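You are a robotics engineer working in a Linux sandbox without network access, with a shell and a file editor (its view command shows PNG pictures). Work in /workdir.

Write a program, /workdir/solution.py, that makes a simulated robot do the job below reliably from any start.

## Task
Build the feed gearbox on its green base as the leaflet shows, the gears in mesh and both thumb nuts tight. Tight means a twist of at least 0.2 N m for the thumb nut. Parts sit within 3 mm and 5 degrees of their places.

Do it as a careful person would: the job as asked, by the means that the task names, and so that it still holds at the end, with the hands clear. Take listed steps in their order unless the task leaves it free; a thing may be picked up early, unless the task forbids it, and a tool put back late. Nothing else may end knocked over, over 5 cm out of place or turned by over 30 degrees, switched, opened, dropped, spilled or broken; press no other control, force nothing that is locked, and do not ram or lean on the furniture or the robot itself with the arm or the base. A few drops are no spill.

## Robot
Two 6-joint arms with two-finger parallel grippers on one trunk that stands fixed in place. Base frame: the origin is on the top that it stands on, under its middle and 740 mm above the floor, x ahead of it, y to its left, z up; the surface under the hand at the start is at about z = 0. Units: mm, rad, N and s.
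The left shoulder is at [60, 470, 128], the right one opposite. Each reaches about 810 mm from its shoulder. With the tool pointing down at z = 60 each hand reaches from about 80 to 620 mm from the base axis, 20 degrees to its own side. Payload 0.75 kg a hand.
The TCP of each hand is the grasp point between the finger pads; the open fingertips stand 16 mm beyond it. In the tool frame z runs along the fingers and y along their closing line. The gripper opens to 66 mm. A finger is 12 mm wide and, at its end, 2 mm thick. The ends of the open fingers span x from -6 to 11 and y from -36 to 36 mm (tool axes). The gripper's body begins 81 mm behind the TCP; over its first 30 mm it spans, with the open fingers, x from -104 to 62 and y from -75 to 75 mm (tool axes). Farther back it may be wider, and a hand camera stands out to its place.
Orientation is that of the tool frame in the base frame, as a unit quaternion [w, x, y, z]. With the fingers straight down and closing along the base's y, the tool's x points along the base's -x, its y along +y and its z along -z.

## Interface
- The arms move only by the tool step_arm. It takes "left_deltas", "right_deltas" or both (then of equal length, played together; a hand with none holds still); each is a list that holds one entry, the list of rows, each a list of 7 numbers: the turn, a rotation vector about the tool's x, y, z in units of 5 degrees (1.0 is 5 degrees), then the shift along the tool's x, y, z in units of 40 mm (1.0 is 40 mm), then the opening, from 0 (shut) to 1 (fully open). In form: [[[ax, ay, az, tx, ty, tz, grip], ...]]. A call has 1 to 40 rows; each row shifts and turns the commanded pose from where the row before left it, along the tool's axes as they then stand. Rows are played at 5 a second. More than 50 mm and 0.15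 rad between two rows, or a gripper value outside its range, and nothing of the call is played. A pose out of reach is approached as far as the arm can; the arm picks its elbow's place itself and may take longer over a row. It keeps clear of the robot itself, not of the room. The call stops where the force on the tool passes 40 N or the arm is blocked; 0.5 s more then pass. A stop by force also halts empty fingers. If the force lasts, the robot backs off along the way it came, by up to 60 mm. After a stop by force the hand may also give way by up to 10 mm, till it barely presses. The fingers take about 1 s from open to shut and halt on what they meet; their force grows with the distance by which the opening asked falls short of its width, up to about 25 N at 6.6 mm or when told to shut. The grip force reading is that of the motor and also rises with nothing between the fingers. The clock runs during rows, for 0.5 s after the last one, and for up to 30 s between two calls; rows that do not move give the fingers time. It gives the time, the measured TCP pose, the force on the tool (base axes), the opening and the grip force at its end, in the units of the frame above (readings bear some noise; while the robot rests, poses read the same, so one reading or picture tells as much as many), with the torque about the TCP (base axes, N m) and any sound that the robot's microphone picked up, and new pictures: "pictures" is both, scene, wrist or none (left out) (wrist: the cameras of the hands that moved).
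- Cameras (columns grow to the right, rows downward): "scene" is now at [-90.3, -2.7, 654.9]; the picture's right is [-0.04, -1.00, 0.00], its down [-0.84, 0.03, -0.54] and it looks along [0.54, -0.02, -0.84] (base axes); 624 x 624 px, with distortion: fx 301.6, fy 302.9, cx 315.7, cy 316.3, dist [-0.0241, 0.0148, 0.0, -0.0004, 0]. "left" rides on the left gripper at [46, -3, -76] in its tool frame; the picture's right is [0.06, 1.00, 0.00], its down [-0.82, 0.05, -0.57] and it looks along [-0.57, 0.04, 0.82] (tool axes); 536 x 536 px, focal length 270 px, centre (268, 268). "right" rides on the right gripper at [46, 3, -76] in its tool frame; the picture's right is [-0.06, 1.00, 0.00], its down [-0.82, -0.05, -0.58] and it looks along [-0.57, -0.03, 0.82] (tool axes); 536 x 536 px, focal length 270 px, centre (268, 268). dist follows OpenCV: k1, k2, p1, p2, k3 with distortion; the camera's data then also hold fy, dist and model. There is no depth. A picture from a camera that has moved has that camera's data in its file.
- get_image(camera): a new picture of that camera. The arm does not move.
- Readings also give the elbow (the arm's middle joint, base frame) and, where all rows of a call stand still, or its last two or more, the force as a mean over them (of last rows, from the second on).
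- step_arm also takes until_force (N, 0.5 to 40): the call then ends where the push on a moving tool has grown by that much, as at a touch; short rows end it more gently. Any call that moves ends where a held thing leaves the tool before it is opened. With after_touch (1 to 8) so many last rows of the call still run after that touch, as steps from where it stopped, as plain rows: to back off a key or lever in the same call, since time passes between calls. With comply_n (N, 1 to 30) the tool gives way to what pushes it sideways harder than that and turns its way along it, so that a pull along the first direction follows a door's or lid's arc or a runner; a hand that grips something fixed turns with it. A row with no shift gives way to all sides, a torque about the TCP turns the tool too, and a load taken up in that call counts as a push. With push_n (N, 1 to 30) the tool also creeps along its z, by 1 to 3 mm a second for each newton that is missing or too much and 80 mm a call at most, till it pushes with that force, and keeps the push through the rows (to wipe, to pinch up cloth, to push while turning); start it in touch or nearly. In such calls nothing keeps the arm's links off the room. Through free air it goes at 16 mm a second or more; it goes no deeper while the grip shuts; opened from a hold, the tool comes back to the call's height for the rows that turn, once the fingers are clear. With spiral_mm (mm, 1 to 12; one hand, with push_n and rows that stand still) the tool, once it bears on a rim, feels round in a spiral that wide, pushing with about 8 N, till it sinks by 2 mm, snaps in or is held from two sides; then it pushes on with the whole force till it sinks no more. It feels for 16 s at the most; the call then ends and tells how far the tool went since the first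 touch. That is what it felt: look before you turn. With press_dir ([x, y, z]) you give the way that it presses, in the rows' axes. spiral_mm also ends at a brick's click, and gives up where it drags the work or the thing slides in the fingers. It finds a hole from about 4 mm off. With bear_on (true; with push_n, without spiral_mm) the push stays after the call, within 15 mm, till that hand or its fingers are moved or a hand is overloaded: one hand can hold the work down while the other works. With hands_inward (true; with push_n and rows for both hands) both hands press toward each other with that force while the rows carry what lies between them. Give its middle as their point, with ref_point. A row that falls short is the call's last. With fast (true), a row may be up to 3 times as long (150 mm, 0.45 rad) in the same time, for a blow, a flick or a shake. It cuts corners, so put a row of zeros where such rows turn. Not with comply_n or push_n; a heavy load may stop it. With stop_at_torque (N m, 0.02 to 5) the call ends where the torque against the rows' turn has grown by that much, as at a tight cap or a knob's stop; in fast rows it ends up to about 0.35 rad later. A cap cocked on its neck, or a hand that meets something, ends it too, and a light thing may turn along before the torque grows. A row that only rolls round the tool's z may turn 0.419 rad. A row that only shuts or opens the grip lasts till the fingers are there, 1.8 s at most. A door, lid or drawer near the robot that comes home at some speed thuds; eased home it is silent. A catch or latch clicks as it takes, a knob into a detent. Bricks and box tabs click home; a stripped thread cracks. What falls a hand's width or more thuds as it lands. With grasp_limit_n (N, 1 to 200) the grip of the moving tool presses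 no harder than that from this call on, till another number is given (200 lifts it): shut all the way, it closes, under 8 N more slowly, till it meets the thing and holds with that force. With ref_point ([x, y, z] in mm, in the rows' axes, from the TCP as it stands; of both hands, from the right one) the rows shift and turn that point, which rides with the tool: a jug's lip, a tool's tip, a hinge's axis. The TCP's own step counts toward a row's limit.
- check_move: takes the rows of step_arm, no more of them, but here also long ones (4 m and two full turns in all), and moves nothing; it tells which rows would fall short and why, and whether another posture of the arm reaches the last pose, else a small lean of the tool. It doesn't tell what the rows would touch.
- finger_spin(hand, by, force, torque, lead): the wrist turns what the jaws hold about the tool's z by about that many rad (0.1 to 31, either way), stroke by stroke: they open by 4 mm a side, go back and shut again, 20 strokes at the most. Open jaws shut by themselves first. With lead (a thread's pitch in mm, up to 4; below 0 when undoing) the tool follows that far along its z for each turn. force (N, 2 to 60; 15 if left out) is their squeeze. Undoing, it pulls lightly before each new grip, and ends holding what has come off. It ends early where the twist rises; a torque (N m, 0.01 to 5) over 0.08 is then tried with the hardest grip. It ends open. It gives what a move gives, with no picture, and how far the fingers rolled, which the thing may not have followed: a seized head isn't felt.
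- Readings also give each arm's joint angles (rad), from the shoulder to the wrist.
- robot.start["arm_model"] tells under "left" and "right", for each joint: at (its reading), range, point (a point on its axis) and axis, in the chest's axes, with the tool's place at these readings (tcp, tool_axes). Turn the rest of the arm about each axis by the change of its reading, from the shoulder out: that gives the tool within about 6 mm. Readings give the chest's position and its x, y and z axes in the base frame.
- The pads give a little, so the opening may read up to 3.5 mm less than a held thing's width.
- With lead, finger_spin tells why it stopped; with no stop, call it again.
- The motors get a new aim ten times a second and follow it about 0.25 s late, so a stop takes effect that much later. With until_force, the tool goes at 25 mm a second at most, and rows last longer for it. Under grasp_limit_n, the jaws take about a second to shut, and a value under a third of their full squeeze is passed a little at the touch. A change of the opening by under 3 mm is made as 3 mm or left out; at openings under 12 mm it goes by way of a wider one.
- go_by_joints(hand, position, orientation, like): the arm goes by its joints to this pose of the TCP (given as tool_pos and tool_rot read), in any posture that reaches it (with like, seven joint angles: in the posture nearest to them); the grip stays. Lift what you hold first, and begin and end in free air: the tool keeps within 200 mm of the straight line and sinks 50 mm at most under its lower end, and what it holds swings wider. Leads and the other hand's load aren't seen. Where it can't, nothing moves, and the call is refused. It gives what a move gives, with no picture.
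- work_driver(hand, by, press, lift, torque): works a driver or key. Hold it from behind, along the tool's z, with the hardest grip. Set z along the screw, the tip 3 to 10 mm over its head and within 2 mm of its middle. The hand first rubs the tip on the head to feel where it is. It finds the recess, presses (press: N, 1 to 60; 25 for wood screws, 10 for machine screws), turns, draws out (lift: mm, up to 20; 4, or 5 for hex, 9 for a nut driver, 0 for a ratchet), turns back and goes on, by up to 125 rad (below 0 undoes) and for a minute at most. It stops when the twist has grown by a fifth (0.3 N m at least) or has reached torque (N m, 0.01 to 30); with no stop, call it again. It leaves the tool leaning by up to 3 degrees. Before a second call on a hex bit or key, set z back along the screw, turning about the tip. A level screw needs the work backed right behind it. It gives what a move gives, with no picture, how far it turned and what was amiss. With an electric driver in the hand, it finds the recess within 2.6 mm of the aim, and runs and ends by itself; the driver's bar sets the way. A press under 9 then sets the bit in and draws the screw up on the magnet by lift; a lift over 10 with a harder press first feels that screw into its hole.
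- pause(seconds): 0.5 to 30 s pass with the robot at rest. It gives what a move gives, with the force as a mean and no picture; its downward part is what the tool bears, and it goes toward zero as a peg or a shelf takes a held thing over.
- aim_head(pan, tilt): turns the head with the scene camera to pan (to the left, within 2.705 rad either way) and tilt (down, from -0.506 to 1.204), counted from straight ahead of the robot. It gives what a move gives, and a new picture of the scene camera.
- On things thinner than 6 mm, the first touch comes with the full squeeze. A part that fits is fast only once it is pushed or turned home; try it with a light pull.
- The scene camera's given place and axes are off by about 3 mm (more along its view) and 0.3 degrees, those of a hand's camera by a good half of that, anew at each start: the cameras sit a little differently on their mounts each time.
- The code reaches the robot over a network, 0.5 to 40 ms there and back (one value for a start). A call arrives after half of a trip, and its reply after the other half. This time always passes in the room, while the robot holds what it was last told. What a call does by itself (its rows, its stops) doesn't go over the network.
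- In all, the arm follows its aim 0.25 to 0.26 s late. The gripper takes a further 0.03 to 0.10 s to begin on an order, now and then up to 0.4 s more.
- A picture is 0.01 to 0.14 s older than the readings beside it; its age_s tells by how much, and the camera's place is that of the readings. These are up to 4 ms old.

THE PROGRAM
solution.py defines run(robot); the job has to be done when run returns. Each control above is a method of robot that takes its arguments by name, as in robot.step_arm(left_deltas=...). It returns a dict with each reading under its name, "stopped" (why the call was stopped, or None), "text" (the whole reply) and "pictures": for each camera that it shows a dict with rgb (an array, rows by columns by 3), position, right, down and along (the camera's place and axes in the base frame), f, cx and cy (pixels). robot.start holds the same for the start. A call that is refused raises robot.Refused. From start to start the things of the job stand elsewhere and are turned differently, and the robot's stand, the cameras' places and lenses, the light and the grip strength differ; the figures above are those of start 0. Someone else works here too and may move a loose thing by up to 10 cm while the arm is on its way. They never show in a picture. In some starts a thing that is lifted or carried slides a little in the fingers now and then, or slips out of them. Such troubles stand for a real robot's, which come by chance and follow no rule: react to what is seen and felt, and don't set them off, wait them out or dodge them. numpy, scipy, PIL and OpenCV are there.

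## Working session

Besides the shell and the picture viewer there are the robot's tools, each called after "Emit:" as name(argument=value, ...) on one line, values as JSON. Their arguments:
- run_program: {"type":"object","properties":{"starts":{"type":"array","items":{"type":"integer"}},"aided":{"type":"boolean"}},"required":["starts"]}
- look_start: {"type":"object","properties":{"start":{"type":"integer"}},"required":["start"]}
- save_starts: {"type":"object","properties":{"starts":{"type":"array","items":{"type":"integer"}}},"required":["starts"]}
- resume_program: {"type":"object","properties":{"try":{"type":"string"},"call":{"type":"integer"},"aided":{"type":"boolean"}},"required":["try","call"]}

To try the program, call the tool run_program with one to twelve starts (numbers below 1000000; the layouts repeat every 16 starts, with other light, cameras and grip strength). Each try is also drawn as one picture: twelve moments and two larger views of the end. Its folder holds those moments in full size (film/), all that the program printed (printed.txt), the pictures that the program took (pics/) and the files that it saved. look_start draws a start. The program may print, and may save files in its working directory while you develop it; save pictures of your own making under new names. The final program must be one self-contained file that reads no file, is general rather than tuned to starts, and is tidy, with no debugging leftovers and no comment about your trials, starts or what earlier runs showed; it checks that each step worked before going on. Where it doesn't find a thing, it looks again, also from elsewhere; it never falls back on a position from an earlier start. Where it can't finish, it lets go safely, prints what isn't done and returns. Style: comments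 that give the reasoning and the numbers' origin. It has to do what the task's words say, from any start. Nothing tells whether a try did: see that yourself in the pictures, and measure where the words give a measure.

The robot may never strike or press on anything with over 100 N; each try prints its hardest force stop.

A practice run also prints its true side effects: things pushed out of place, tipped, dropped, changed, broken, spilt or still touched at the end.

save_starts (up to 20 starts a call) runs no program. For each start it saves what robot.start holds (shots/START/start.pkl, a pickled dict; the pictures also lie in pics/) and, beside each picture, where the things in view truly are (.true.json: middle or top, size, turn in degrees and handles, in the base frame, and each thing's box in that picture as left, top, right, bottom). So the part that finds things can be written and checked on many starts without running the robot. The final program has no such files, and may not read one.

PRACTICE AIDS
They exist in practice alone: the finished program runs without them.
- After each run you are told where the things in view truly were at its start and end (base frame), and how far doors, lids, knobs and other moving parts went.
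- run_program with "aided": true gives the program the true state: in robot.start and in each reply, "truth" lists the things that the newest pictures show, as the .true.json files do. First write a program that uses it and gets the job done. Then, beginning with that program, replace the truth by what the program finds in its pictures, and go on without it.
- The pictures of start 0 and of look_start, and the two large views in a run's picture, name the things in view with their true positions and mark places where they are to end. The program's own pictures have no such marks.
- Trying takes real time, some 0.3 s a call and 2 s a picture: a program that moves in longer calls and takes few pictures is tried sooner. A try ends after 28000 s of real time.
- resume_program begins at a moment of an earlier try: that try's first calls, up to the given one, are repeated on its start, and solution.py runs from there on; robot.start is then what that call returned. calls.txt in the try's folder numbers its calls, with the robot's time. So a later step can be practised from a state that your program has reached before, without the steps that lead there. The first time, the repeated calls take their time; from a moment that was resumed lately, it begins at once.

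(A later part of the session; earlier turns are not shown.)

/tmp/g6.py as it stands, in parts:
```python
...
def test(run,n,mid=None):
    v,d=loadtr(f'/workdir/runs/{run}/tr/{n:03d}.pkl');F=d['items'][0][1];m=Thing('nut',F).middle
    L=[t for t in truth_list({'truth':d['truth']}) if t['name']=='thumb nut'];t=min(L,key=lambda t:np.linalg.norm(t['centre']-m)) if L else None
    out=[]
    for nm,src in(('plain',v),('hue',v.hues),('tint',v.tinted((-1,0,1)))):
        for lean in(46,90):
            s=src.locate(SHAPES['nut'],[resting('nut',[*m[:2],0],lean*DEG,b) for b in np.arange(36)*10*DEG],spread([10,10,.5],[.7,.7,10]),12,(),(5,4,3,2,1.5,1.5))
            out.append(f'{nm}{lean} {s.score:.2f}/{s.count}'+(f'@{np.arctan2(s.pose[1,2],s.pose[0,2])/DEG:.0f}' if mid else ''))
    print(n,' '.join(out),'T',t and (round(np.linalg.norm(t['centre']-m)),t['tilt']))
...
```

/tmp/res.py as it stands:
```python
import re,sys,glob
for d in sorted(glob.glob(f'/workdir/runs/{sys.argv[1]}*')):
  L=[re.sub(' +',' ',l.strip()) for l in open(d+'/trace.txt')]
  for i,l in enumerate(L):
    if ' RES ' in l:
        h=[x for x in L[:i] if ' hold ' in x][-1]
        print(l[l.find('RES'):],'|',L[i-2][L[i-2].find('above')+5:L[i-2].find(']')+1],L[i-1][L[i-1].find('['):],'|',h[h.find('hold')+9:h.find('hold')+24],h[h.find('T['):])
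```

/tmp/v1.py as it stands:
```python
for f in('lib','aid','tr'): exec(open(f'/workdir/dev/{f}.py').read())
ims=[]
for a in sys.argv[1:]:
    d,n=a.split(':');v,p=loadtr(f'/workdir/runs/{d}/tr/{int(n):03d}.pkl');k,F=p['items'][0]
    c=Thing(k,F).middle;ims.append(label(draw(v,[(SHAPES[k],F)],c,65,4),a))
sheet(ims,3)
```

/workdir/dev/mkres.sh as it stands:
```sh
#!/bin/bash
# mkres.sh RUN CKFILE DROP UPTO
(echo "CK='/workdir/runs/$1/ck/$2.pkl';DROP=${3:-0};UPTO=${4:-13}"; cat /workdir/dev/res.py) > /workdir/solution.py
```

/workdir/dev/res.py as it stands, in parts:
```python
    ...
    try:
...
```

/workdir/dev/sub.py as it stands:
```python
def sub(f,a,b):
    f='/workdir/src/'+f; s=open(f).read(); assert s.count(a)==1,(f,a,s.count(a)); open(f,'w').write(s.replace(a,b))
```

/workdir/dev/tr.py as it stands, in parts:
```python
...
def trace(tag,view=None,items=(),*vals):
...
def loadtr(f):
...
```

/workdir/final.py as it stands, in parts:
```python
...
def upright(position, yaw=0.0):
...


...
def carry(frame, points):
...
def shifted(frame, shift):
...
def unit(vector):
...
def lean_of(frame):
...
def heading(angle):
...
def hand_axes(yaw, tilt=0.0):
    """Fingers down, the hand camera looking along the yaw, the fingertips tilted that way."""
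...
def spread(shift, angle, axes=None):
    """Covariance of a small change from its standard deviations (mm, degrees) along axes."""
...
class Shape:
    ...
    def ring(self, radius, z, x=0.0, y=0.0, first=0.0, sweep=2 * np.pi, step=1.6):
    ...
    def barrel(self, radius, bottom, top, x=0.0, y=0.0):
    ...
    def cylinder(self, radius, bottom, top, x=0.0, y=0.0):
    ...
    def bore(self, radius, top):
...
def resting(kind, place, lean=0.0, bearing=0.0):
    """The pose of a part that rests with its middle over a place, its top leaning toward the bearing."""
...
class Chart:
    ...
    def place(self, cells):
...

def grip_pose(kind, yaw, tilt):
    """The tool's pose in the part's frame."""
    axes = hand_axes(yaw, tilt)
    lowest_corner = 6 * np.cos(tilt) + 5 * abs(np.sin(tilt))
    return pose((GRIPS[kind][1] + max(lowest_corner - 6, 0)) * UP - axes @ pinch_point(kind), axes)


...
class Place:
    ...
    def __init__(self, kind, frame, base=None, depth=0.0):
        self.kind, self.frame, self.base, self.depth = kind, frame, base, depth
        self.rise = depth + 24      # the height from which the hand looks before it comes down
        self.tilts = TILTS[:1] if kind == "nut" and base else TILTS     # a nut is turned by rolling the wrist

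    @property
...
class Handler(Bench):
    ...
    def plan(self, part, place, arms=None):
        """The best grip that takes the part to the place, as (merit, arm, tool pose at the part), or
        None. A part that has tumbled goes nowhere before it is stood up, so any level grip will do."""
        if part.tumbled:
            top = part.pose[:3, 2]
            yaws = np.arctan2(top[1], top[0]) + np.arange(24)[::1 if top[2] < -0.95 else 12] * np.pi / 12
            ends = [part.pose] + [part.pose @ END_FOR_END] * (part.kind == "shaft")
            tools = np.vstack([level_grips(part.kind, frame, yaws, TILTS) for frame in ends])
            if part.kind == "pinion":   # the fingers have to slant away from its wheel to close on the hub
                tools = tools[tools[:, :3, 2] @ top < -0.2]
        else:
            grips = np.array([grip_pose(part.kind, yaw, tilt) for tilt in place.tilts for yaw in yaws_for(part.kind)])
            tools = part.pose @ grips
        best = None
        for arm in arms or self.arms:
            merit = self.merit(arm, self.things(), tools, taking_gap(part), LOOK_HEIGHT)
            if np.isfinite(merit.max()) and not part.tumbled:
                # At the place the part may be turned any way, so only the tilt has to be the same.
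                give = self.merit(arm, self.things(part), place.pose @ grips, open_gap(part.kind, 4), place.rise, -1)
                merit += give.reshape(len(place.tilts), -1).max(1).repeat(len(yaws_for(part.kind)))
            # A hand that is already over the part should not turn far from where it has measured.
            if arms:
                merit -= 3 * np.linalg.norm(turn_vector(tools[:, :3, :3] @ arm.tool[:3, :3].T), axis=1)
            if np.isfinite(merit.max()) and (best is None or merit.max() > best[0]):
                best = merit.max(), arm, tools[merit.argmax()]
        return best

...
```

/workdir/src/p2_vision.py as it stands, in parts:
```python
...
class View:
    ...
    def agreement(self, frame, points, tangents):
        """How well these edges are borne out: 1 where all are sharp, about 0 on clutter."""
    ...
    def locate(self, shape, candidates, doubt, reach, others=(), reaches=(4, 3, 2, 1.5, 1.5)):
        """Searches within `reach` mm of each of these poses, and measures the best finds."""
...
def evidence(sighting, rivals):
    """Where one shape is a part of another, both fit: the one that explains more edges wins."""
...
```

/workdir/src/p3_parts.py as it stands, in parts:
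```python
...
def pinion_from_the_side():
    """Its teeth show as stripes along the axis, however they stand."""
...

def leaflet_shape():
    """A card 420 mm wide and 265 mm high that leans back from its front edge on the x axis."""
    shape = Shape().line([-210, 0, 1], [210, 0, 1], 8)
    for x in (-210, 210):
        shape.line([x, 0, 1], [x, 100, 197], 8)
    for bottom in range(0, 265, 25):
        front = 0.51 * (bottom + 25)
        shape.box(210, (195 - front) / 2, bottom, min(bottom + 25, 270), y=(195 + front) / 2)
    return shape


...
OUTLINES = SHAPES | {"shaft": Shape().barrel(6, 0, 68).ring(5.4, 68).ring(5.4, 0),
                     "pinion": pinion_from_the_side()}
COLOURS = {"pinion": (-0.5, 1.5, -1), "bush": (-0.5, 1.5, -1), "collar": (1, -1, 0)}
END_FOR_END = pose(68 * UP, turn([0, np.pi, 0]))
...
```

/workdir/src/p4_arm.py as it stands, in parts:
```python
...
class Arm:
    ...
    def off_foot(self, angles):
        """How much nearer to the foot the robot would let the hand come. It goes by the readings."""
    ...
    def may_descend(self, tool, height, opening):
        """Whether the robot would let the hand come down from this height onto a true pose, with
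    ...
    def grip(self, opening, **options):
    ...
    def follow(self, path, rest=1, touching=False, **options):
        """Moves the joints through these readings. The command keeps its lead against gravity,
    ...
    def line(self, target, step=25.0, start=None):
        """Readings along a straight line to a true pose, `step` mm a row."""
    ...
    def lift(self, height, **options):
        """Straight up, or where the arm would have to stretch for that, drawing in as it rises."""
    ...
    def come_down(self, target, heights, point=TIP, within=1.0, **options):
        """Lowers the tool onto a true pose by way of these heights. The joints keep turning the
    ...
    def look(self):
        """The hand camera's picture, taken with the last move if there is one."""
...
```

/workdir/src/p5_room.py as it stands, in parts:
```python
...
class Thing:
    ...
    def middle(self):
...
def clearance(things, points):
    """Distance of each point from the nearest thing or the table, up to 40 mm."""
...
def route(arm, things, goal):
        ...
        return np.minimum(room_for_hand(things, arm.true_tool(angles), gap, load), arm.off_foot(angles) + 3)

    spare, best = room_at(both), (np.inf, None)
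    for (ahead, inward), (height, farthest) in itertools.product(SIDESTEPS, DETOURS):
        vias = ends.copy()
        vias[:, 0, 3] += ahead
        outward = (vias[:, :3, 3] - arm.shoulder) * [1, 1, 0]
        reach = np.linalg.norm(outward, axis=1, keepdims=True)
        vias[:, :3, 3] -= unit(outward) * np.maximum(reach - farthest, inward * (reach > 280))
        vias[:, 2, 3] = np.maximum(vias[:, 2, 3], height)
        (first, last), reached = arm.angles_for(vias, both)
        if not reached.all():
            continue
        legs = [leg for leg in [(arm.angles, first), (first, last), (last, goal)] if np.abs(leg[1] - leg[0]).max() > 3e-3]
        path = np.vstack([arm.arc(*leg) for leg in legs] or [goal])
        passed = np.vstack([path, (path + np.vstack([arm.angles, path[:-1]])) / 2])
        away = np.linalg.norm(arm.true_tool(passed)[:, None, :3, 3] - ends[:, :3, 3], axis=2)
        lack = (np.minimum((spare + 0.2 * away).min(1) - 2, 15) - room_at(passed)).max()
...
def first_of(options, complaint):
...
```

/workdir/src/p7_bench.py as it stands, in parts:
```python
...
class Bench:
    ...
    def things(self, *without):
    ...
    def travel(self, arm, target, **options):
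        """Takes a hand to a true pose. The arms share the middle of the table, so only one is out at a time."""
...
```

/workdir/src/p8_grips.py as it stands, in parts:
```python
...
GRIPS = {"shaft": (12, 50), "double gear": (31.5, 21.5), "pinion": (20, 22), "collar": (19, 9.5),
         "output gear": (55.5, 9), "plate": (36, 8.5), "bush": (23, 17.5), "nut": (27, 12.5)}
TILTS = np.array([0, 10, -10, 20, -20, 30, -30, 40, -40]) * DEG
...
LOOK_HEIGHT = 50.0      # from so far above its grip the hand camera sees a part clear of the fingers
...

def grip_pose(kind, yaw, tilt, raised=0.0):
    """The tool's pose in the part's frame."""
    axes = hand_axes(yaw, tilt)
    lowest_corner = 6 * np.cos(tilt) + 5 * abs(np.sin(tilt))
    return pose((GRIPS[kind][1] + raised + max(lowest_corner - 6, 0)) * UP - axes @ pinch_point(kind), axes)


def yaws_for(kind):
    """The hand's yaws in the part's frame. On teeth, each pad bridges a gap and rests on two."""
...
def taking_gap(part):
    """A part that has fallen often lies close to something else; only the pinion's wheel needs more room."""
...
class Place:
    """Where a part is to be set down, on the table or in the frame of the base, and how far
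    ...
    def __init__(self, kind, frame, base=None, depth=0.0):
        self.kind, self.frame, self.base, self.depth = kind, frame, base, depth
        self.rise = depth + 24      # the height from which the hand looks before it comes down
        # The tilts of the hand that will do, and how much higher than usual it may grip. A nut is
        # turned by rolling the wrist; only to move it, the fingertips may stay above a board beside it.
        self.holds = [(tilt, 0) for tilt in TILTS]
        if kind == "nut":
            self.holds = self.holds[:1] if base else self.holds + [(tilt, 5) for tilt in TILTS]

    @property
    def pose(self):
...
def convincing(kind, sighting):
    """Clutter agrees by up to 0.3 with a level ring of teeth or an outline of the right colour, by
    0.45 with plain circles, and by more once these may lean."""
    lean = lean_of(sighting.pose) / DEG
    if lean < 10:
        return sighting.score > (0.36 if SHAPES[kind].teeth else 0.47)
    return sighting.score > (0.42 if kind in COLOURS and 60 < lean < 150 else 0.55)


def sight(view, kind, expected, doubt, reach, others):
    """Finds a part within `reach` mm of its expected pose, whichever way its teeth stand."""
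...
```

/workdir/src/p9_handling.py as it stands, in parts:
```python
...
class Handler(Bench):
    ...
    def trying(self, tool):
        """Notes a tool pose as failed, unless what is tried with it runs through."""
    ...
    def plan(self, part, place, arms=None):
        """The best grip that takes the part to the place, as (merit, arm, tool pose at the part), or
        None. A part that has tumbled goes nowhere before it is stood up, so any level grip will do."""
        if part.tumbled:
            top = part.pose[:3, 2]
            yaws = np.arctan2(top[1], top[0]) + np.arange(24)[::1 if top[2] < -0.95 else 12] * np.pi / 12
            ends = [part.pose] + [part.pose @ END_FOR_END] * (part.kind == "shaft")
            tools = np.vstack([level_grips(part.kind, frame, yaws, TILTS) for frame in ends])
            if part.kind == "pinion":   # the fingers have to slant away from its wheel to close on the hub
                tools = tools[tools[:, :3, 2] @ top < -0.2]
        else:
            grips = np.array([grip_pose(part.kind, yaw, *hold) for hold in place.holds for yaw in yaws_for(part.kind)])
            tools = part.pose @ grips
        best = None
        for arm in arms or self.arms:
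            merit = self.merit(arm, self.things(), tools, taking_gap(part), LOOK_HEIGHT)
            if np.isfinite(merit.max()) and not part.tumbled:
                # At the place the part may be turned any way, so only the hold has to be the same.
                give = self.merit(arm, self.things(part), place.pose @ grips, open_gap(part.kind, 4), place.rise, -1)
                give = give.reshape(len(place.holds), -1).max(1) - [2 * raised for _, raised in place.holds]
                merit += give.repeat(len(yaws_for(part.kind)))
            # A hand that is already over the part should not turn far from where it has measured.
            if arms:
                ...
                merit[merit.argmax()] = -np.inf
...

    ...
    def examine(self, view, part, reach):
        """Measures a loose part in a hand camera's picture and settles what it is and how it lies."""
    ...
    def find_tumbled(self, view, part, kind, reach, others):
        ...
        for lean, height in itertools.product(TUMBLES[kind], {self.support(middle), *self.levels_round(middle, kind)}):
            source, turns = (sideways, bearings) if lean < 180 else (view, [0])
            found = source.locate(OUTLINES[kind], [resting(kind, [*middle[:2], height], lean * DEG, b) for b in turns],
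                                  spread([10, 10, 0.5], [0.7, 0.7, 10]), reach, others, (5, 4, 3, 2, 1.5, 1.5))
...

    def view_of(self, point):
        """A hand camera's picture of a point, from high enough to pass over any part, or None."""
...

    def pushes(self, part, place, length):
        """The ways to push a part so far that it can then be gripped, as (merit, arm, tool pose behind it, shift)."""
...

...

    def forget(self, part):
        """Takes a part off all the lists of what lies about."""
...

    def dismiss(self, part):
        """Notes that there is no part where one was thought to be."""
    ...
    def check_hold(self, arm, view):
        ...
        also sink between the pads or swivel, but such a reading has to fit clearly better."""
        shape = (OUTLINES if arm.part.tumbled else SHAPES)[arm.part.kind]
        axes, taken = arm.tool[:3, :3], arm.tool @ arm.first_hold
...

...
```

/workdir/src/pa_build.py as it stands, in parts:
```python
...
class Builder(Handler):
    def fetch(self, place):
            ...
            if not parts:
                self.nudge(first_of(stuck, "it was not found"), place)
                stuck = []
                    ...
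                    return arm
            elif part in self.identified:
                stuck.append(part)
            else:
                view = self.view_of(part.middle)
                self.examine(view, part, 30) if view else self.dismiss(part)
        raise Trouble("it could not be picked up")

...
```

```bash
cd /workdir && cat dev/drop.py; cat > /tmp/ed.py <<'EOF'
exec(open('/workdir/dev/sub.py').read())
sub('p3_parts.py','''def leaflet_shape():''','''def nut_from_the_side():
    """So do its knurls."""
    shape = Shape().cylinder(13.35, 5.5, 17).barrel(8, 0, 5.5).ring(8, 0).bore(4.25, 17)
    for angle in np.arange(16) * np.pi / 8:
        shape.line(13.35 * heading(angle) + 6 * UP, 13.35 * heading(angle) + 16.5 * UP, 2)
    return shape


def leaflet_shape():''')
sub('p3_parts.py','''"pinion": pinion_from_the_side()}''','''"pinion": pinion_from_the_side(), "nut": nut_from_the_side()}''')
sub('p3_parts.py','''"collar": (1, -1, 0)}''','''"collar": (1, -1, 0), "nut": (-1, 0, 0.4)}''')
EOF
python3 /tmp/ed.py; sed -i "s/(('plain',v),('hue',v.hues),('tint',v.tinted((-1,0,1))))/(('plain',v),('tint',v.tinted((-1,0,.4))))/; s/src.locate(SHAPES/src.locate(OUTLINES/" /tmp/g6.py; python3 /tmp/g6.py
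```

```text
for f in('lib','aid','tr'): exec(open(f'/workdir/dev/{f}.py').read())
CHANCE=0.85
class Dropper(Builder):
    def bring(self,arm,place,yaws):
        if place.base and not getattr(place,'tested',False):
            place.tested=True
            if self.rng.random()<CHANCE and place.kind not in SKIP:
                yaw=self.best_yaw(arm,place,yaws)
                tool=shifted(place.pose@upright([0,0,0],yaw)@inverse(arm.hold),place.rise*UP)
                path=route(arm,self.things(),arm.angles_for(tool)[0])
                d=np.linalg.norm(arm.true_tool(path)[:,:3,3]-arm.tool[:3,3],axis=1)
                k=int((d<self.rng.uniform(10,90)).sum())
                if k: arm.follow(path[:k],rest=0)
                if TILT: 
                    T=arm.tool;arm.follow(arm.line(pose(T[:3,3]+10*UP,T[:3,:3]@turn([0,self.rng.choice([-1,1])*self.rng.uniform(10,30)*DEG,0]))))
                trace('DROP',None,(),place.kind,arm.tool[:3,3])
                part=arm.part;arm.part=None;arm.grip(open_gap(place.kind,3));arm.part=part;arm.grip(0)
        return super().bring(arm,place,yaws)
SKIP=('double gear','output gear','plate','shaft');TILT=True
def run(robot):
    robot=Spy(robot);b=Dropper(robot);b.rng=np.random.default_rng(int(abs(robot.start['left_tool_pos'][0])*10))
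    try: b.prepare();b.build();trace("DONE");b.withdraw()
    except Exception:
        import traceback;trace('EXC',None,(),traceback.format_exc()[-700:])
17 plain46 0.40/162@74 plain90 0.45/193@-70 tint46 0.37/162@74 tint90 0.45/193@-70 T (6, 90)
22 plain46 0.39/172@-146 plain90 0.55/193@-72 tint46 0.38/172@-146 tint90 0.55/193@-72 T (3, 90)
27 plain46 0.37/160@-158 plain90 0.51/193@-71 tint46 0.34/160@-159 tint90 0.51/193@-71 T (3, 90)
13 plain46 0.24/161 plain90 0.16/187 tint46 0.20/155 tint90 0.12/187 T (111, 90)
31 plain46 0.25/149 plain90 0.32/201 tint46 0.25/149 tint90 0.32/201 T (157, 90)
35 plain46 0.14/156 plain90 0.30/204 tint46 0.10/154 tint90 0.32/204 T (184, 90)
51 plain46 0.30/205 plain90 0.13/187 tint46 0.30/205 tint90 0.13/187 T (162, 90)
57 plain46 0.22/161 plain90 0.27/191 tint46 0.22/161 tint90 0.27/191 T (238, 90)
59 plain46 0.14/191 plain90 0.35/197 tint46 0.16/160 tint90 0.33/197 T (292, 90)
61 plain46 0.26/159 plain90 0.34/194 tint46 0.08/164 tint90 0.08/193 T (153, 90)
67 plain46 0.26/200 plain90 0.11/174 tint46 0.00/196 tint90 0.00/194 T (263, 90)
79 plain46 0.32/113 plain90 0.11/171 tint46 0.35/137 tint90 0.11/143 T (228, 0)
95 plain46 0.37/161 plain90 0.39/194 tint46 0.37/161 tint90 0.39/194 T (212, 0)
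117 plain46 0.24/163 plain90 0.13/197 tint46 0.00/186 tint90 0.00/196 T (336, 90)
119 plain46 0.24/192 plain90 0.12/197 tint46 0.00/186 tint90 0.00/197 T (337, 90)
```

```bash
cd /workdir && cat > /tmp/ed.py <<'EOF'
exec(open('/workdir/dev/sub.py').read())
sub('p8_grips.py','''        # The tilts of the hand that will do, and how much higher than usual it may grip. A nut is
        # turned by rolling the wrist; only to move it, the fingertips may stay above a board beside it.
        self.holds = [(tilt, 0) for tilt in TILTS]
        if kind == "nut":
            self.holds = self.holds[:1] if base else self.holds + [(tilt, 5) for tilt in TILTS]
''','''        self.tilts = TILTS[:1] if kind == "nut" and base else TILTS     # a nut is turned by rolling the wrist
''')
sub('p8_grips.py','''def grip_pose(kind, yaw, tilt, raised=0.0):''','''def grip_pose(kind, yaw, tilt):''')
sub('p8_grips.py','''(GRIPS[kind][1] + raised + max''','''(GRIPS[kind][1] + max''')
sub('p8_grips.py','''0.42 if kind in COLOURS and 60 < lean < 150''','''0.42 if kind in COLOURS and 38 < lean < 150''')
sub('p9_handling.py','''grip_pose(part.kind, yaw, *hold) for hold in place.holds for''','''grip_pose(part.kind, yaw, tilt) for tilt in place.tilts for''')
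sub('p9_handling.py','''so only the hold has''','''so only the tilt has''')
sub('p9_handling.py','''                give = give.reshape(len(place.holds), -1).max(1) - [2 * raised for _, raised in place.holds]
                merit += give.repeat(len(yaws_for(part.kind)))''','''                merit += give.reshape(len(place.tilts), -1).max(1).repeat(len(yaws_for(part.kind)))''')
s=open('/workdir/src/p9_handling.py').read()
a=s.index("    def pushes(self");b=s.index("    def forget(self")
s=s[:a]+'''    def pushes(self, part, length):
        """The ways to shift a part so far over the table that it can then be gripped, as (merit, arm,
        tool pose, opening, shift). The shut fingertips push it from behind. Beside a board, they may
        instead pinch the edge that stands above the board, which is too little to lift it by."""
        start, others = part.pose, self.things(part)
        corners = carry(start, part.shape.corners())
        axes = np.array([hand_axes(yaw, tilt) for yaw in np.arange(12) * np.pi / 6 for tilt in TILTS[:7]])
        grips = [(np.array([pose([*part.middle[:2], BOARD_TOP + 2 + 5 * abs(a[2, 0])] - a @ TIP, a) for a in axes]), taking_gap(part))]
        if part.tumbled or corners[:, 2].max() < BOARD_TOP + 4:
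            grips = []
        for way in map(heading, np.arange(24) * np.pi / 12):
            rubs = clearance(others, corners + 5 * UP + np.linspace(0, length, 8)[:, None, None] * way).min(1)
            part.pose = shifted(start, length * way)
            then = rubs.min() > min(rubs[0], 0) - 2 and self.plan(part, Place(part.kind, part.pose))
            part.pose = start
            if not then:
                continue
            behind = corners.mean(0) + (((corners - corners.mean(0)) @ way).min() - 12) * way
            pushing = np.array([pose([*behind[:2], corners[:, 2].min() + 4] - a @ TIP, a) for a in axes])
            for (tools, gap), arm in itertools.product([(pushing, 0)] + grips, self.arms):
                shift = (length + 8 * (gap == 0)) * way
                merit = (self.merit(arm, self.things(), tools, gap, LOOK_HEIGHT, -2 * (gap == 0))
                         + self.merit(arm, others, np.array([shifted(tool, shift) for tool in tools]), gap, LOOK_HEIGHT, -2))
                if np.isfinite(merit.max()):
                    # Along its axis a lying part slides, across it it would roll away.
                    worth = merit.max() + 0.5 * then[0] + 3 * rubs.min() + 10 * abs(way @ start[:3, 2])
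                    yield worth, arm, tools[merit.argmax()], gap, shift

    def nudge(self, part):
        """Shifts a part that no grip can lift out onto the open table."""
        options = (option for length in (35, 65, 100) for option in sorted(self.pushes(part, length), key=lambda o: -o[0]))
        _, arm, tool, gap, shift = first_of((o for o in options if o[1].may_descend(o[2], LOOK_HEIGHT, o[3])), "no hand can get at it")
        trace("nudge", None, (), arm.side, tool[:3, 3], gap, shift)
        arm.opening = gap
        with self.trying(tool):
            self.travel(arm, shifted(tool, LOOK_HEIGHT * UP))
            arm.come_down(tool, (24, 8, 0), within=1.5)
            arm.grip(0)
            self.forget(part)
            part.pose = shifted(part.pose, shift)
            arm.lost = part, part.middle
            arm.follow(arm.line(shifted(tool, shift), 4))
        arm.grip(gap)
        arm.lift(LOOK_HEIGHT)
        arm.opening = FULL_GAP

'''+s[b:]
open('/workdir/src/p9_handling.py','w').write(s)
sub('pa_build.py','''self.nudge(first_of(stuck, "it was not found"), place)''','''self.nudge(first_of(stuck, "it was not found"))''')
sub('p5_room.py','''        vias[:, :3, 3] -= unit(outward) * np.maximum(reach - farthest, inward * (reach > 280))
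''','''        # A hand that is close to its foot first moves straight away from it.
        cramped = np.maximum(30 - arm.off_foot(both), 0)[:, None]
        vias[:, :3, 3] += unit(outward) * (cramped - np.maximum(reach - farthest, inward * (reach > 280)))
''')
EOF
python3 /tmp/ed.py; sed -i "s/place=rest\[0\];place.holds=.*/place=rest[0];place.tilts=Place(place.kind,place.frame,place.base).tilts/" dev/res.py; dev/mkres.sh 029_start62 372_step12 1 13; sed -i 's/^def run(robot):/CHANCE=1.0\ndef run(robot):/' solution.py
```

```text
(no output)
```

Emit:
resume_program(try="029_start62", call=372, aided=true)

```text
start 62: the program ran to its end; ended at 2344 s after 348 calls; force stops 2, the hardest at 57 N; side effects: none; picture: runs/039_start62/film.png
truly, at the start (base frame, mm): gear shaft middle [202.0, 223.0, 38.0], turned -94.0 degrees; flanged bush middle [138.0, 226.0, 30.0], turned -94.0 degrees; gear shaft middle [198.0, 167.0, 38.0], turned -94.0 degrees; flanged bush middle [134.0, 171.0, 30.0], turned -94.0 degrees; gear shaft middle [195.0, 111.0, 38.0], turned -94.0 degrees; flanged bush middle [131.0, 115.0, 30.0], turned -94.0 degrees; small pinion middle [473.0, -302.0, 13.0], turned -167.0 degrees; double gear middle [315.0, -353.0, 23.0], turned 49.0 degrees; spacer collar middle [375.0, -266.0, 7.0], turned -129.0 degrees; output gear middle [10.0, -169.0, 6.0], turned -125.0 degrees; bearing plate middle [352.0, -63.0, 25.0], turned -112.0 degrees; thumb nut middle [193.0, -474.0, 9.0], turned 73.0 degrees; thumb nut middle [387.0, -326.0, 9.0], turned 178.0 degrees; plate rest middle [352.0, -63.0, 10.0], turned -112.0 degrees; gearbox base middle [230.0, -100.0, 35.0], turned -90.0 degrees; shaft board middle [166.0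, 169.0, 10.0], turned -94.0 degrees
truly, at the end (base frame, mm): gear shaft middle [230.0, -140.0, 40.0], turned 179.0 degrees; flanged bush middle [230.0, -140.0, 59.0], turned 46.0 degrees; gear shaft middle [230.0, -60.0, 40.0], turned -110.0 degrees; flanged bush middle [229.0, -60.0, 59.0], turned 151.0 degrees; gear shaft middle [230.0, -100.0, 40.0], turned -112.0 degrees; flanged bush middle [230.0, -100.0, 59.0], turned -119.0 degrees; double gear middle [230.0, -100.0, 35.0], turned 90.0 degrees; output gear middle [230.0, -140.0, 42.0], turned -159.0 degrees; bearing plate middle [230.0, -100.0, 54.0], turned -90.0 degrees; thumb nut middle [230.0, -192.0, 73.0], turned 148.0 degrees; thumb nut middle [230.0, -8.0, 68.0], turned -7.0 degrees; gear board middle [260.0, -350.0, 5.0], turned -90.0 degrees; shaft board middle [167.0, 135.0, 10.0], turned -110.0 degrees; gearbox base middle [230.0, -100.0, 35.0], turned -90.0 degrees
Trouble with the nut: it slipped out of the fingers.
Trouble with the nut: it can't be made out on its stud.
Trouble with the nut: it was not found.
Trouble with the nut: it was not found.
Trouble with the nut: the right arm was stopped in row 4 (right hand): the force on the tool passed its limit at 54 N (the readings are from after the stop); the commanded pose is now the measured one.
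Trouble with the nut: the right arm was stopped in row 4 (right hand): the force on the tool passed its limit at 57 N (the readings are from after the stop); the commanded pose is now the measured one.
Trouble with the nut: no hand can get at it.
Trouble with the nut: no hand can get at it.
```

```bash
cd /workdir && sed 's/  */ /g' runs/039_start62/trace.txt | grep -av "register\|ways\|stroke 0.05 0\|nut seen" | cut -c1-130 | head -70
```

```text
001 c374 survey [('nut', [192, -473])]
002 c375 asked True 3.06 40.00 [ 197.34 -477.87 21.97]
004 c376 examine nut nut 0.77 104 shaft 0.31 109 [ 193.49 -472.12 1.17] 0.35 T[0, -2, -1] tilt 0
005 c377 asked True 11.38 39.77 [ 199.02 -469.04 23.17]
006 c379 examine nut nut 0.71 103 [ 192.97 -472.37 1.53] 0.17 T[0, -2, -1] tilt 0
007 c382 closed 27.10 [ 0.97 0.37 -0.04]
008 c383 hold nut 0.79 0.79 [ 1.14 0.69 -0.31 0.03 0.45 0.11] 27.10 T[-1, -1, -2] tilt 0
009 c384 hold nut 0.81 0.81 [ 0.94 0.62 -0.05 0.02 0.82 0.05] 27.10 T[-1, 1, -3] tilt 1
010 c386 set aside [ 125.97 -199.06 0.29] [ 125. -200. 0.] 0.00 39.02
011 c390 survey [('nut', [125, -199])]
012 c391 examine nut nut 0.82 108 [ 125.47 -200.22 0.73] 1.24 T[0, 2, 0] tilt 0
013 c392 examine nut nut 0.79 110 [ 125.61 -200.47 0.65] 1.20 T[0, 3, 0] tilt 0
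014 c395 closed 26.40 [ 0.63 -0.91 -0.72]
015 c396 hold nut 0.71 0.71 [-0.02 0.41 0.33 0.04 0.08 0.12] 26.40 T[-1, 3, -1] tilt 1
016 c398 DROP nut [ 197.37 -187.59 113.77]
017 c400 TROUBLE it slipped out of the fingers
018 c404 suspects [[125, -200, 0], [140, -176, 0], [197, -186, 22]]
020 c405 released 0.18 108 [-0.05 0.78 -0.48] T[-41, 10, 34] tilt 27
022 c408 hunt nut [ 125.5 -200.61 9.15] 0.73 109 [ 139.79 -183.37 7.95] 0.89 T[50, 0, 93] tilt 27
024 c408 hunt nut [ 140.64 -176.49 8.5 ] 0.73 109 [ 139.78 -183.42 8.21] 0.97 T[50, 0, 93] tilt 27
026 c409 hunt nut [ 197.67 -186.68 30.5 ] 0.43 191 [ 194.22 -166.98 35.15] 91.85 T[-4, -16, 66] tilt 27
027 c411 survey [('nut', [139, -183])]
029 c412 examine nut nut 0.66 108 [ 139.8 -183.45 -1.49] 0.79 T[50, 1, 94] tilt 27
031 c413 examine nut nut 0.62 110 [ 139.28 -183.72 -2.19] 0.47 T[51, 1, 95] tilt 27
032 c416 closed 27.10 [-0.74 -0.79 0.79]
033 c417 hold nut 0.55 0.55 [-0.37 0.61 2.19 0.05 -0.14 0.17] 27.10 T[1, 2, 5] tilt 180
034 c418 hold nut 0.45 0.45 [-0.66 0.62 2.53 0.03 -0.37 0.11] 27.10 T[-1, 2, 5] tilt 180
036 c419 hold nut 0.50 0.50 [-0.7 0.51 2.64 0.04 -0.39 0.09] 27.10 T[-2, 1, 4] tilt 179
038 c422 above [ 0.04 0.05 12.33] 0.16 [ 0.9 2.1 -3.4]
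039 c423 sink 3 r1.0 [0.7 0.67 3.57] 0.28 [-0.4 -1. 0.3]
040 c423 hold nut 0.46 0.51 SLID [-0.14 0.5 3.59 -0.06 0.33 0.11] 27.00 T[-1, 1, 5] tilt 176
042 c423 nut on [0.21 1.46 2.58] 0.98 [-0.4 -1. 0.3]
052 c440 TROUBLE it can't be made out on its stud
054 c444 released 0.48 108 [-0.03 1.29 0.27] T[-1, 1, 5] tilt 180
056 c450 hunt nut [ 180. -200. 8.5] 0.37 188 [ 191.98 -199.9 34.94] 90.93 T[38, 8, 38] tilt 180
058 c450 hunt nut [ 230. -200. 30.5] 0.53 49 [ 253.21 -200.11 35.43] 89.96 T[-23, 8, 38] tilt 180
060 c450 hunt nut [ 180. -150. 8.5] 0.37 149 [ 202.14 -131.82 35.14] 89.11 T[28, -60, 38] tilt 180
062 c450 hunt nut [ 230. -150. 30.5] 0.00 0 [ 230. -150. 30.5] 0.00 T[0, -42, 42] tilt 180
064 c450 hunt nut [ 180. -250. 8.5] 0.23 95 [ 197.2 -256.15 8.48] 0.06 T[33, 64, 65] tilt 180
066 c450 hunt nut [ 130. -200. 8.5] 0.05 193 [ 168.17 -201.53 13.37] 90.00 T[62, 10, 60] tilt 180
068 c450 hunt nut [ 230. -250. 18.5] 0.23 111 [ 247.62 -229.33 18.64] 0.10 T[-18, 37, 54] tilt 180
070 c450 hunt nut [ 280. -150. 8.5] 0.82 20 [ 266.66 -167.06 11.66] 46.04 T[-37, -25, 61] tilt 180
072 c450 hunt nut [ 230. -100. 30.5] 0.00 0 [ 230. -100. 30.5] 0.00 T[0, 92, 38] tilt 0
074 c450 hunt nut [ 280. -100. 8.5] 0.78 31 [ 251.18 -109.91 35.24] 90.05 T[-21, -82, 38] tilt 180
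076 c450 hunt nut [ 80. -150. 8.5] 0.21 117 [ 62.57 -127.5 8.89] 0.41 T[167, -64, 64] tilt 180
078 c450 hunt nut [230. -50. 30.5] 0.14 161 [196.82 -58.52 35.29] 90.05 T[33, 51, 33] tilt 0
080 c451 hunt nut [ 130. -150. 8.5] 0.05 113 [ 164.2 -123.75 8.71] 0.11 T[66, -68, 64] tilt 180
082 c451 hunt nut [ 130. -100. 8.5] 0.10 189 [168.13 -64.94 13.46] 89.97 T[62, 57, 55] tilt 0
084 c451 hunt nut [180. -50. 8.5] 0.76 24 [196.8 -9.09 8.9 ] 0.21 T[33, 1, 59] tilt 0
086 c451 hunt nut [130. -50. 8.5] 0.11 174 [167.84 -21.08 13.5 ] 89.94 T[62, 13, 55] tilt 0
088 c451 hunt nut [ 30. -150. 8.5] 0.05 191 [ 38.9 -142.73 8.47] 179.90 T[191, -49, 65] tilt 180
090 c451 hunt nut [ 80. -50. 8.5] 0.26 179 [42.46 -4.53 13.68] 89.90 T[188, -3, 54] tilt 0
092 c451 hunt nut [130. 0. 8.5] 0.12 199 [ 98.26 -28.63 8.3 ] 179.79 T[132, 21, 60] tilt 0
094 c452 hunt nut [ 280. -200. 8.5] 0.36 159 [ 260.2 -202.66 35.48] 89.01 T[-30, 11, 38] tilt 180
096 c452 hunt nut [ 330. -200. 8.5] 0.11 92 [ 364.9 -184.66 8.71] 0.20 T[-135, -7, 64] tilt 180
098 c452 hunt nut [ 330. -150. 8.5] 0.24 115 [ 308.95 -131.51 28.59] 0.31 T[-79, -60, 44] tilt 180
100 c452 hunt nut [ 330. -250. 18.5] 0.21 151 [ 320.73 -254.41 8.46] 179.82 T[-91, 62, 65] tilt 180
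102 c452 hunt nut [ 330. -100. 28.5] 0.24 115 [ 311.14 -125.41 28.36] 0.25 T[-81, -67, 45] tilt 180
104 c452 hunt nut [330. -50. 28.5] 0.19 129 [366.49 -48.75 28.61] 0.08 T[-136, 41, 39] tilt 0
106 c452 hunt nut [ 380. -250. 8.5] 0.06 113 [ 359.1 -260.99 8.41] 0.08 T[-129, 69, 65] tilt 180
108 c452 hunt nut [ 380. -100. 8.5] 0.26 16 [ 347.59 -119.34 9.01] 12.33 T[-118, -73, 64] tilt 180
110 c452 hunt nut [380. -50. 28.5] 0.18 132 [388.32 -6.99 28.89] 0.14 T[-158, -1, 39] tilt 0
112 c453 hunt nut [ 180. -100. 8.5] 0.37 120 [ 206.56 -105.41 33.78] 45.89 T[23, -87, 39] tilt 180
114 c453 hunt nut [280. -50. 8.5] 0.76 38 [253.24 -39.26 33.58] 45.80 T[-23, 31, 34] tilt 0
116 c453 hunt nut [230. 0. 30.5] 0.87 12 [242.73 24.75 30.71] 0.04 T[-13, -33, 37] tilt 0
118 c453 hunt nut [280. 0. 8.5] 0.77 35 [252.1 -28.5 33.57] 45.97 T[-22, 21, 34] tilt 0
120 c454 hunt nut [ 130. -250. 8.5] 0.06 193 [ 132.93 -225.34 8.53] 179.96 T[97, 33, 64] tilt 180
122 c454 hunt nut [ 180. -300. 8.5] 0.18 93 [ 195.56 -303.56 8.38] 0.33 T[34, 112, 65] tilt 180
124 c454 hunt nut [ 230. -300. 18.5] 0.14 112 [ 191.71 -300.27 18.49] 0.22 T[38, 108, 55] tilt 180
126 c454 hunt nut [ 130. -300. 8.5] 0.08 109 [ 166.39 -299.26 8.65] 0.07 T[64, 107, 64] tilt 180
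```

```bash
cd /workdir; sed 's/  */ /g' runs/039_start62/trace.txt > /tmp/t.txt; sed -n '21,54p' /tmp/t.txt | grep -a "ways\|nut seen\|stroke" | cut -c1-190; echo; grep -av "hunt\|ways\|register" /tmp/t.txt | awk '$1>54' | cut -c1-150 | head -60; python3 /tmp/v1.py 039_start62:22 039_start62:29 039_start62:31 039_start62:33 039_start62:12 039_start62:15 > /dev/null
```

```text
021 c408 ways [(1, 0.73, 109), (46, 0.46, 182), (90, 0.35, 193), (180, 0.52, 193)]
023 c408 ways [(1, 0.73, 109), (46, 0.5, 161), (90, 0.39, 187), (180, 0.52, 192)]
025 c409 ways [(1, 0.39, 106), (46, 0.27, 63), (46, 0.31, 160), (89, 0.34, 119), (92, 0.43, 191), (180, 0.0, 0), (180, 0.3, 192)]
028 c412 ways [(1, 0.66, 108), (46, 0.47, 165), (90, 0.37, 187), (180, 0.54, 187)]
030 c413 ways [(0, 0.62, 110), (47, 0.47, 153), (90, 0.39, 183), (180, 0.52, 186)]
043 c424 stroke 0.05 0.12 [ 229.88 -192.83 85.8 ] 26.80 None
045 c426 nut seen 0.49 [-0.21 1.59 1.73] 0.00 T[-1, 1, 4] tilt 180
046 c430 stroke 0.05 0.11 [ 229.01 -192.22 82.44] 26.50 None
048 c432 nut seen 0.43 [-0.17 1.21 0.85] 0.00 T[-1, 1, 4] tilt 180
049 c438 stroke 0.05 0.10 [ 228.82 -192.24 81.47] 26.40 None
051 c440 nut seen 0.30 [-0.25 0.55 -0.33] 0.00 T[0, 1, 7] tilt 180

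461 c506 survey [('nut', [211, 240])]
462 c508 survey []
463 c508 nudge left [195.59 258.87 19.98] 0 [ 51.62 -51.62 0. ]
464 c522 suspects [[262, 189, 16], [152, 73, 20], [195, 71, 20], [193, 114, 19], [104, 81, 20], [262, 189, 0]]
477 c524 survey []
478 c524 TROUBLE it was not found
883 c590 survey []
884 c590 TROUBLE it was not found
1291 c654 survey [('nut', [209, -193])]
1292 c656 survey []
1293 c656 nudge right [ 199.14 -181.6 38.27] 0 [ -0. -43. 0.]
1294 c659 SHORT right [112. 113. 113. 113.] [ 1.46 0.05 2.27 -0.69 0.85 -1.25] [ 1.47 -0.01 2.26 -0.68 0.92 -1.29] [ 190. -172. 44.] clock: 2108.2
1295 c659 TROUBLE the right arm was stopped in row 4 (right hand): the force on the tool passed its limit at 54 N (the readings are from after the sto
1296 c664 survey [('nut', [209, -193])]
1297 c665 survey []
1298 c665 nudge right [ 203.47 -181.6 40.77] 0 [ -0. -43. 0.]
1299 c668 SHORT right [112. 112. 112. 112.] [ 1.44 0.04 2.28 -0.7 0.85 1.87] [ 1.46 -0.01 2.25 -0.68 0.93 1.84] [ 198. -177. 46.] clock: 2133.6
1300 c668 TROUBLE the right arm was stopped in row 4 (right hand): the force on the tool passed its limit at 57 N (the readings are from after the sto
1301 c673 survey [('nut', [209, -193])]
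1302 c674 survey []
1303 c674 nudge right [ 195.07 -185.69 38.27] 0 [ 11.13 -41.53 0. ]
1304 c684 suspects [[220, -235, 35], [220, -243, 0]]
1547 c712 survey [('nut', [200, 201])]
1548 c714 survey []
1549 c715 asked True 16.80 0.00 [202.61 307.55 26.26]
1550 c716 asked True 18.00 10.00 [176.16 302.5 26.11]
1551 c717 asked True 19.93 10.00 [152.04 292.51 26.11]
1552 c717 TROUBLE no hand can get at it
1553 c719 survey [('nut', [200, 201])]
1554 c720 survey []
1555 c720 TROUBLE no hand can get at it
1556 c720 EXC Traceback (most recent call last):
 File "solution.py", line 15, in run
 del STEPS[UPTO:];b.build();trace("DONE");b.withdraw()
 ~~~~~~~^^
 File "/workdir/src/pa_build.py", line 439, in build
 self.fit_part(Place(kind, pose([x, 0, z]), self.base, entry - z))
 ~~~~~~~~~~~~~^^^^^^^^^^^^^^^^^^^^^^^^^^^^^^^^^^^^^^^^^^^^^^^^^^^^
 File "/workdir/src/pa_build.py", line 422, in fit_part
 raise Trouble(f"the {place.kind} could not be fitted")
<run_path>.Trouble: the nut could not be fitted
```

View /tmp/m.png

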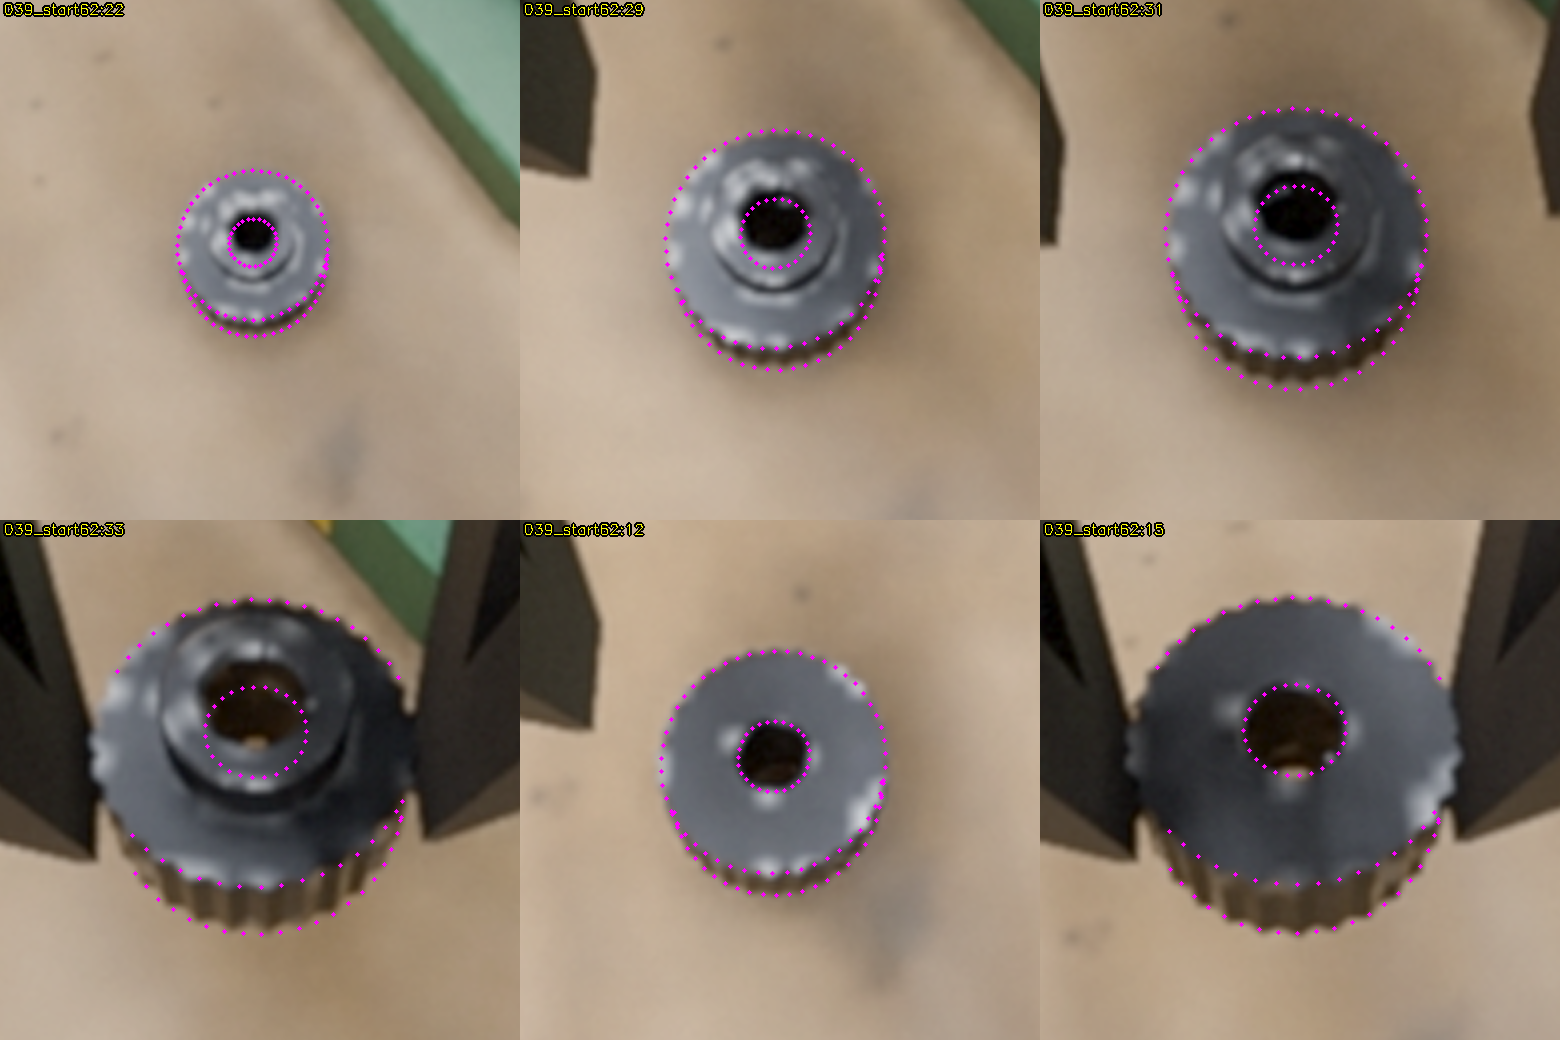

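```bash
cd /workdir && cat > /tmp/ed.py <<'EOF'
exec(open('/workdir/dev/sub.py').read())
sub('p9_handling.py','''            source, turns = (sideways, bearings) if lean < 180 else (view, [0])
            found = source.locate(OUTLINES[kind], [resting''','''            source, shape, turns = (sideways, OUTLINES[kind], bearings) if lean < 180 else (view, SHAPES[kind], [0])
            found = source.locate(shape, [resting''')
sub('p9_handling.py','''        shape = (OUTLINES if arm.part.tumbled else SHAPES)[arm.part.kind]''','''        shape = (OUTLINES if 38 < lean_of(arm.part.pose) / DEG < 150 else SHAPES)[arm.part.kind]''')
sub('p9_handling.py','''        with self.trying(tool):
            self.travel(arm, tool, pictures="wrist")
        return arm.look()''','''        self.failed_grips.append(tool)      # if another look is needed, it is to be from elsewhere
        self.travel(arm, tool, pictures="wrist")
        return arm.look()''')
sub('pa_build.py','''            elif part in self.identified:
                stuck.append(part)
            else:
                view = self.view_of(part.middle)
                self.examine(view, part, 30) if view else self.dismiss(part)
''','''            else:
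                # It takes two looks that agree before the hand may push at a thing.
                seen, middle, view = part in self.identified, part.middle, self.view_of(part.middle)
                found = self.examine(view, part, 30) if view else self.dismiss(part)
                if found and seen and np.linalg.norm(part.middle - middle) < 5:
                    stuck.append(part)
''')
EOF
python3 /tmp/ed.py; cat > /tmp/g7.py <<'EOF'
for f in('lib','aid','tr'): exec(open(f'/workdir/dev/{f}.py').read())
def test(run,n):
    v,d=loadtr(f'/workdir/runs/{run}/tr/{n:03d}.pkl');m=Thing('nut',d['items'][0][1]).middle
    W=[sight(v,'nut',upright([*m[:2],0]),spread([10,10,.8],[1,1,10]),8,()),v.locate(SHAPES['nut'],[resting('nut',[*m[:2],0],np.pi)],spread([10,10,.5],[.7,.7,10]),8,(),(5,4,3,2,1.5,1.5))]
    hub=Shape().ring(8,0,step=1).ring(4.25,0,step=1)
    print(run,n,[f'{w.score:.2f}/{w.count} e{evidence(w,W):.0f}' for w in W],'hub',round(v.agreement(W[1].pose,hub.points,hub.tangents),2),'bore',round(v.agreement(W[0].pose,*(lambda s:(s.points,s.tangents))(Shape().ring(4.25,17,step=1))),2))
for n in(22,29,31): test('039_start62',n)
for n in(615,620,622,628,631,633,639,642,644): test('027_start52',n)
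for n in(204,205): test('021_start34',n)
print('upright')
for n in(4,6,12,13): test('039_start62',n)
import re
for r in(56,57,58,59,60,61,63,64,65):
    for l in [l for l in open(f'runs/029_start{r}/trace.txt',errors='ignore') if 'examine nut' in l][:2]: test(f'029_start{r}',int(l[:3]))
EOF
python3 /tmp/g7.py
```

```text
039_start62 22 ['0.73/109 e24', '0.65/163 e22'] hub 0.56 bore 0.49
039_start62 29 ['0.65/108 e20', '0.67/160 e32'] hub 0.57 bore 0.24
039_start62 31 ['0.62/110 e19', '0.63/160 e30'] hub 0.54 bore 0.23
027_start52 615 ['0.66/109 e22', '0.49/162 e5'] hub 0.44 bore 0.93
027_start52 620 ['0.69/108 e22', '0.67/161 e29'] hub 0.56 bore 0.32
027_start52 622 ['0.66/109 e17', '0.72/160 e34'] hub 0.77 bore 0.33
027_start52 628 ['0.77/79 e18', '0.59/125 e7'] hub 0.51 bore 0.84
027_start52 631 ['0.72/108 e23', '0.67/160 e25'] hub 0.58 bore 0.52
027_start52 633 ['0.62/110 e17', '0.66/163 e32'] hub 0.57 bore 0.21
027_start52 639 ['0.77/72 e17', '0.58/118 e5'] hub 0.59 bore 0.86
027_start52 642 ['0.62/108 e16', '0.67/160 e32'] hub 0.64 bore 0.28
027_start52 644 ['0.60/110 e16', '0.64/162 e31'] hub 0.62 bore 0.18
021_start34 204 ['0.66/108 e18', '0.71/160 e34'] hub 0.69 bore 0.38
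021_start34 205 ['0.55/110 e8', '0.68/162 e33'] hub 0.66 bore -0.0
upright
039_start62 4 ['0.77/104 e24', '0.48/157 e-9'] hub 0.37 bore 0.91
039_start62 6 ['0.71/103 e22', '0.42/155 e-12'] hub 0.33 bore 0.86
039_start62 12 ['0.83/108 e27', '0.53/161 e-8'] hub 0.3 bore 0.84
039_start62 13 ['0.79/110 e26', '0.40/162 e-25'] hub 0.14 bore 0.8
029_start56 200 ['0.76/108 e25', '0.38/160 e-24'] hub 0.14 bore 0.8
029_start56 201 ['0.81/111 e27', '0.37/163 e-33'] hub 0.13 bore 0.88
029_start57 205 ['0.73/108 e24', '0.38/161 e-21'] hub 0.22 bore 0.86
029_start57 206 ['0.72/111 e24', '0.32/163 e-30'] hub 0.14 bore 0.82
029_start58 191 ['0.75/108 e24', '0.44/160 e-14'] hub 0.19 bore 0.74
029_start58 192 ['0.69/110 e23', '0.32/162 e-26'] hub 0.11 bore 0.71
029_start59 235 ['0.73/109 e24', '0.46/161 e-9'] hub 0.25 bore 0.81
029_start59 236 ['0.78/110 e26', '0.38/162 e-28'] hub 0.21 bore 0.83
029_start60 191 ['0.54/111 e18', '0.38/161 e-0'] hub 0.37 bore 0.86
029_start60 192 ['0.45/111 e15', '0.33/163 e3'] hub 0.34 bore 0.38
029_start61 188 ['0.51/108 e16', '0.39/161 e6'] hub 0.37 bore 0.59
029_start61 189 ['0.43/111 e14', '0.31/163 e2'] hub 0.31 bore 0.78
029_start63 192 ['0.49/111 e16', '0.33/161 e-2'] hub 0.24 bore 0.49
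029_start63 193 ['0.44/110 e14', '0.31/160 e1'] hub 0.26 bore 0.52
029_start64 190 ['0.78/109 e26', '0.41/161 e-23'] hub 0.24 bore 0.93
029_start64 191 ['0.80/109 e26', '0.37/159 e-29'] hub 0.23 bore 0.9
029_start65 199 ['0.59/109 e19', '0.39/161 e-3'] hub 0.41 bore 0.93
029_start65 200 ['0.47/111 e16', '0.40/163 e12'] hub 0.45 bore 0.47
```

```bash
cd /workdir && dev/mkres.sh 029_start62 372_step12 1 13; sed -i 's/^def run(robot):/CHANCE=1.0\ndef run(robot):/' solution.py
```

```text
(no output)
```

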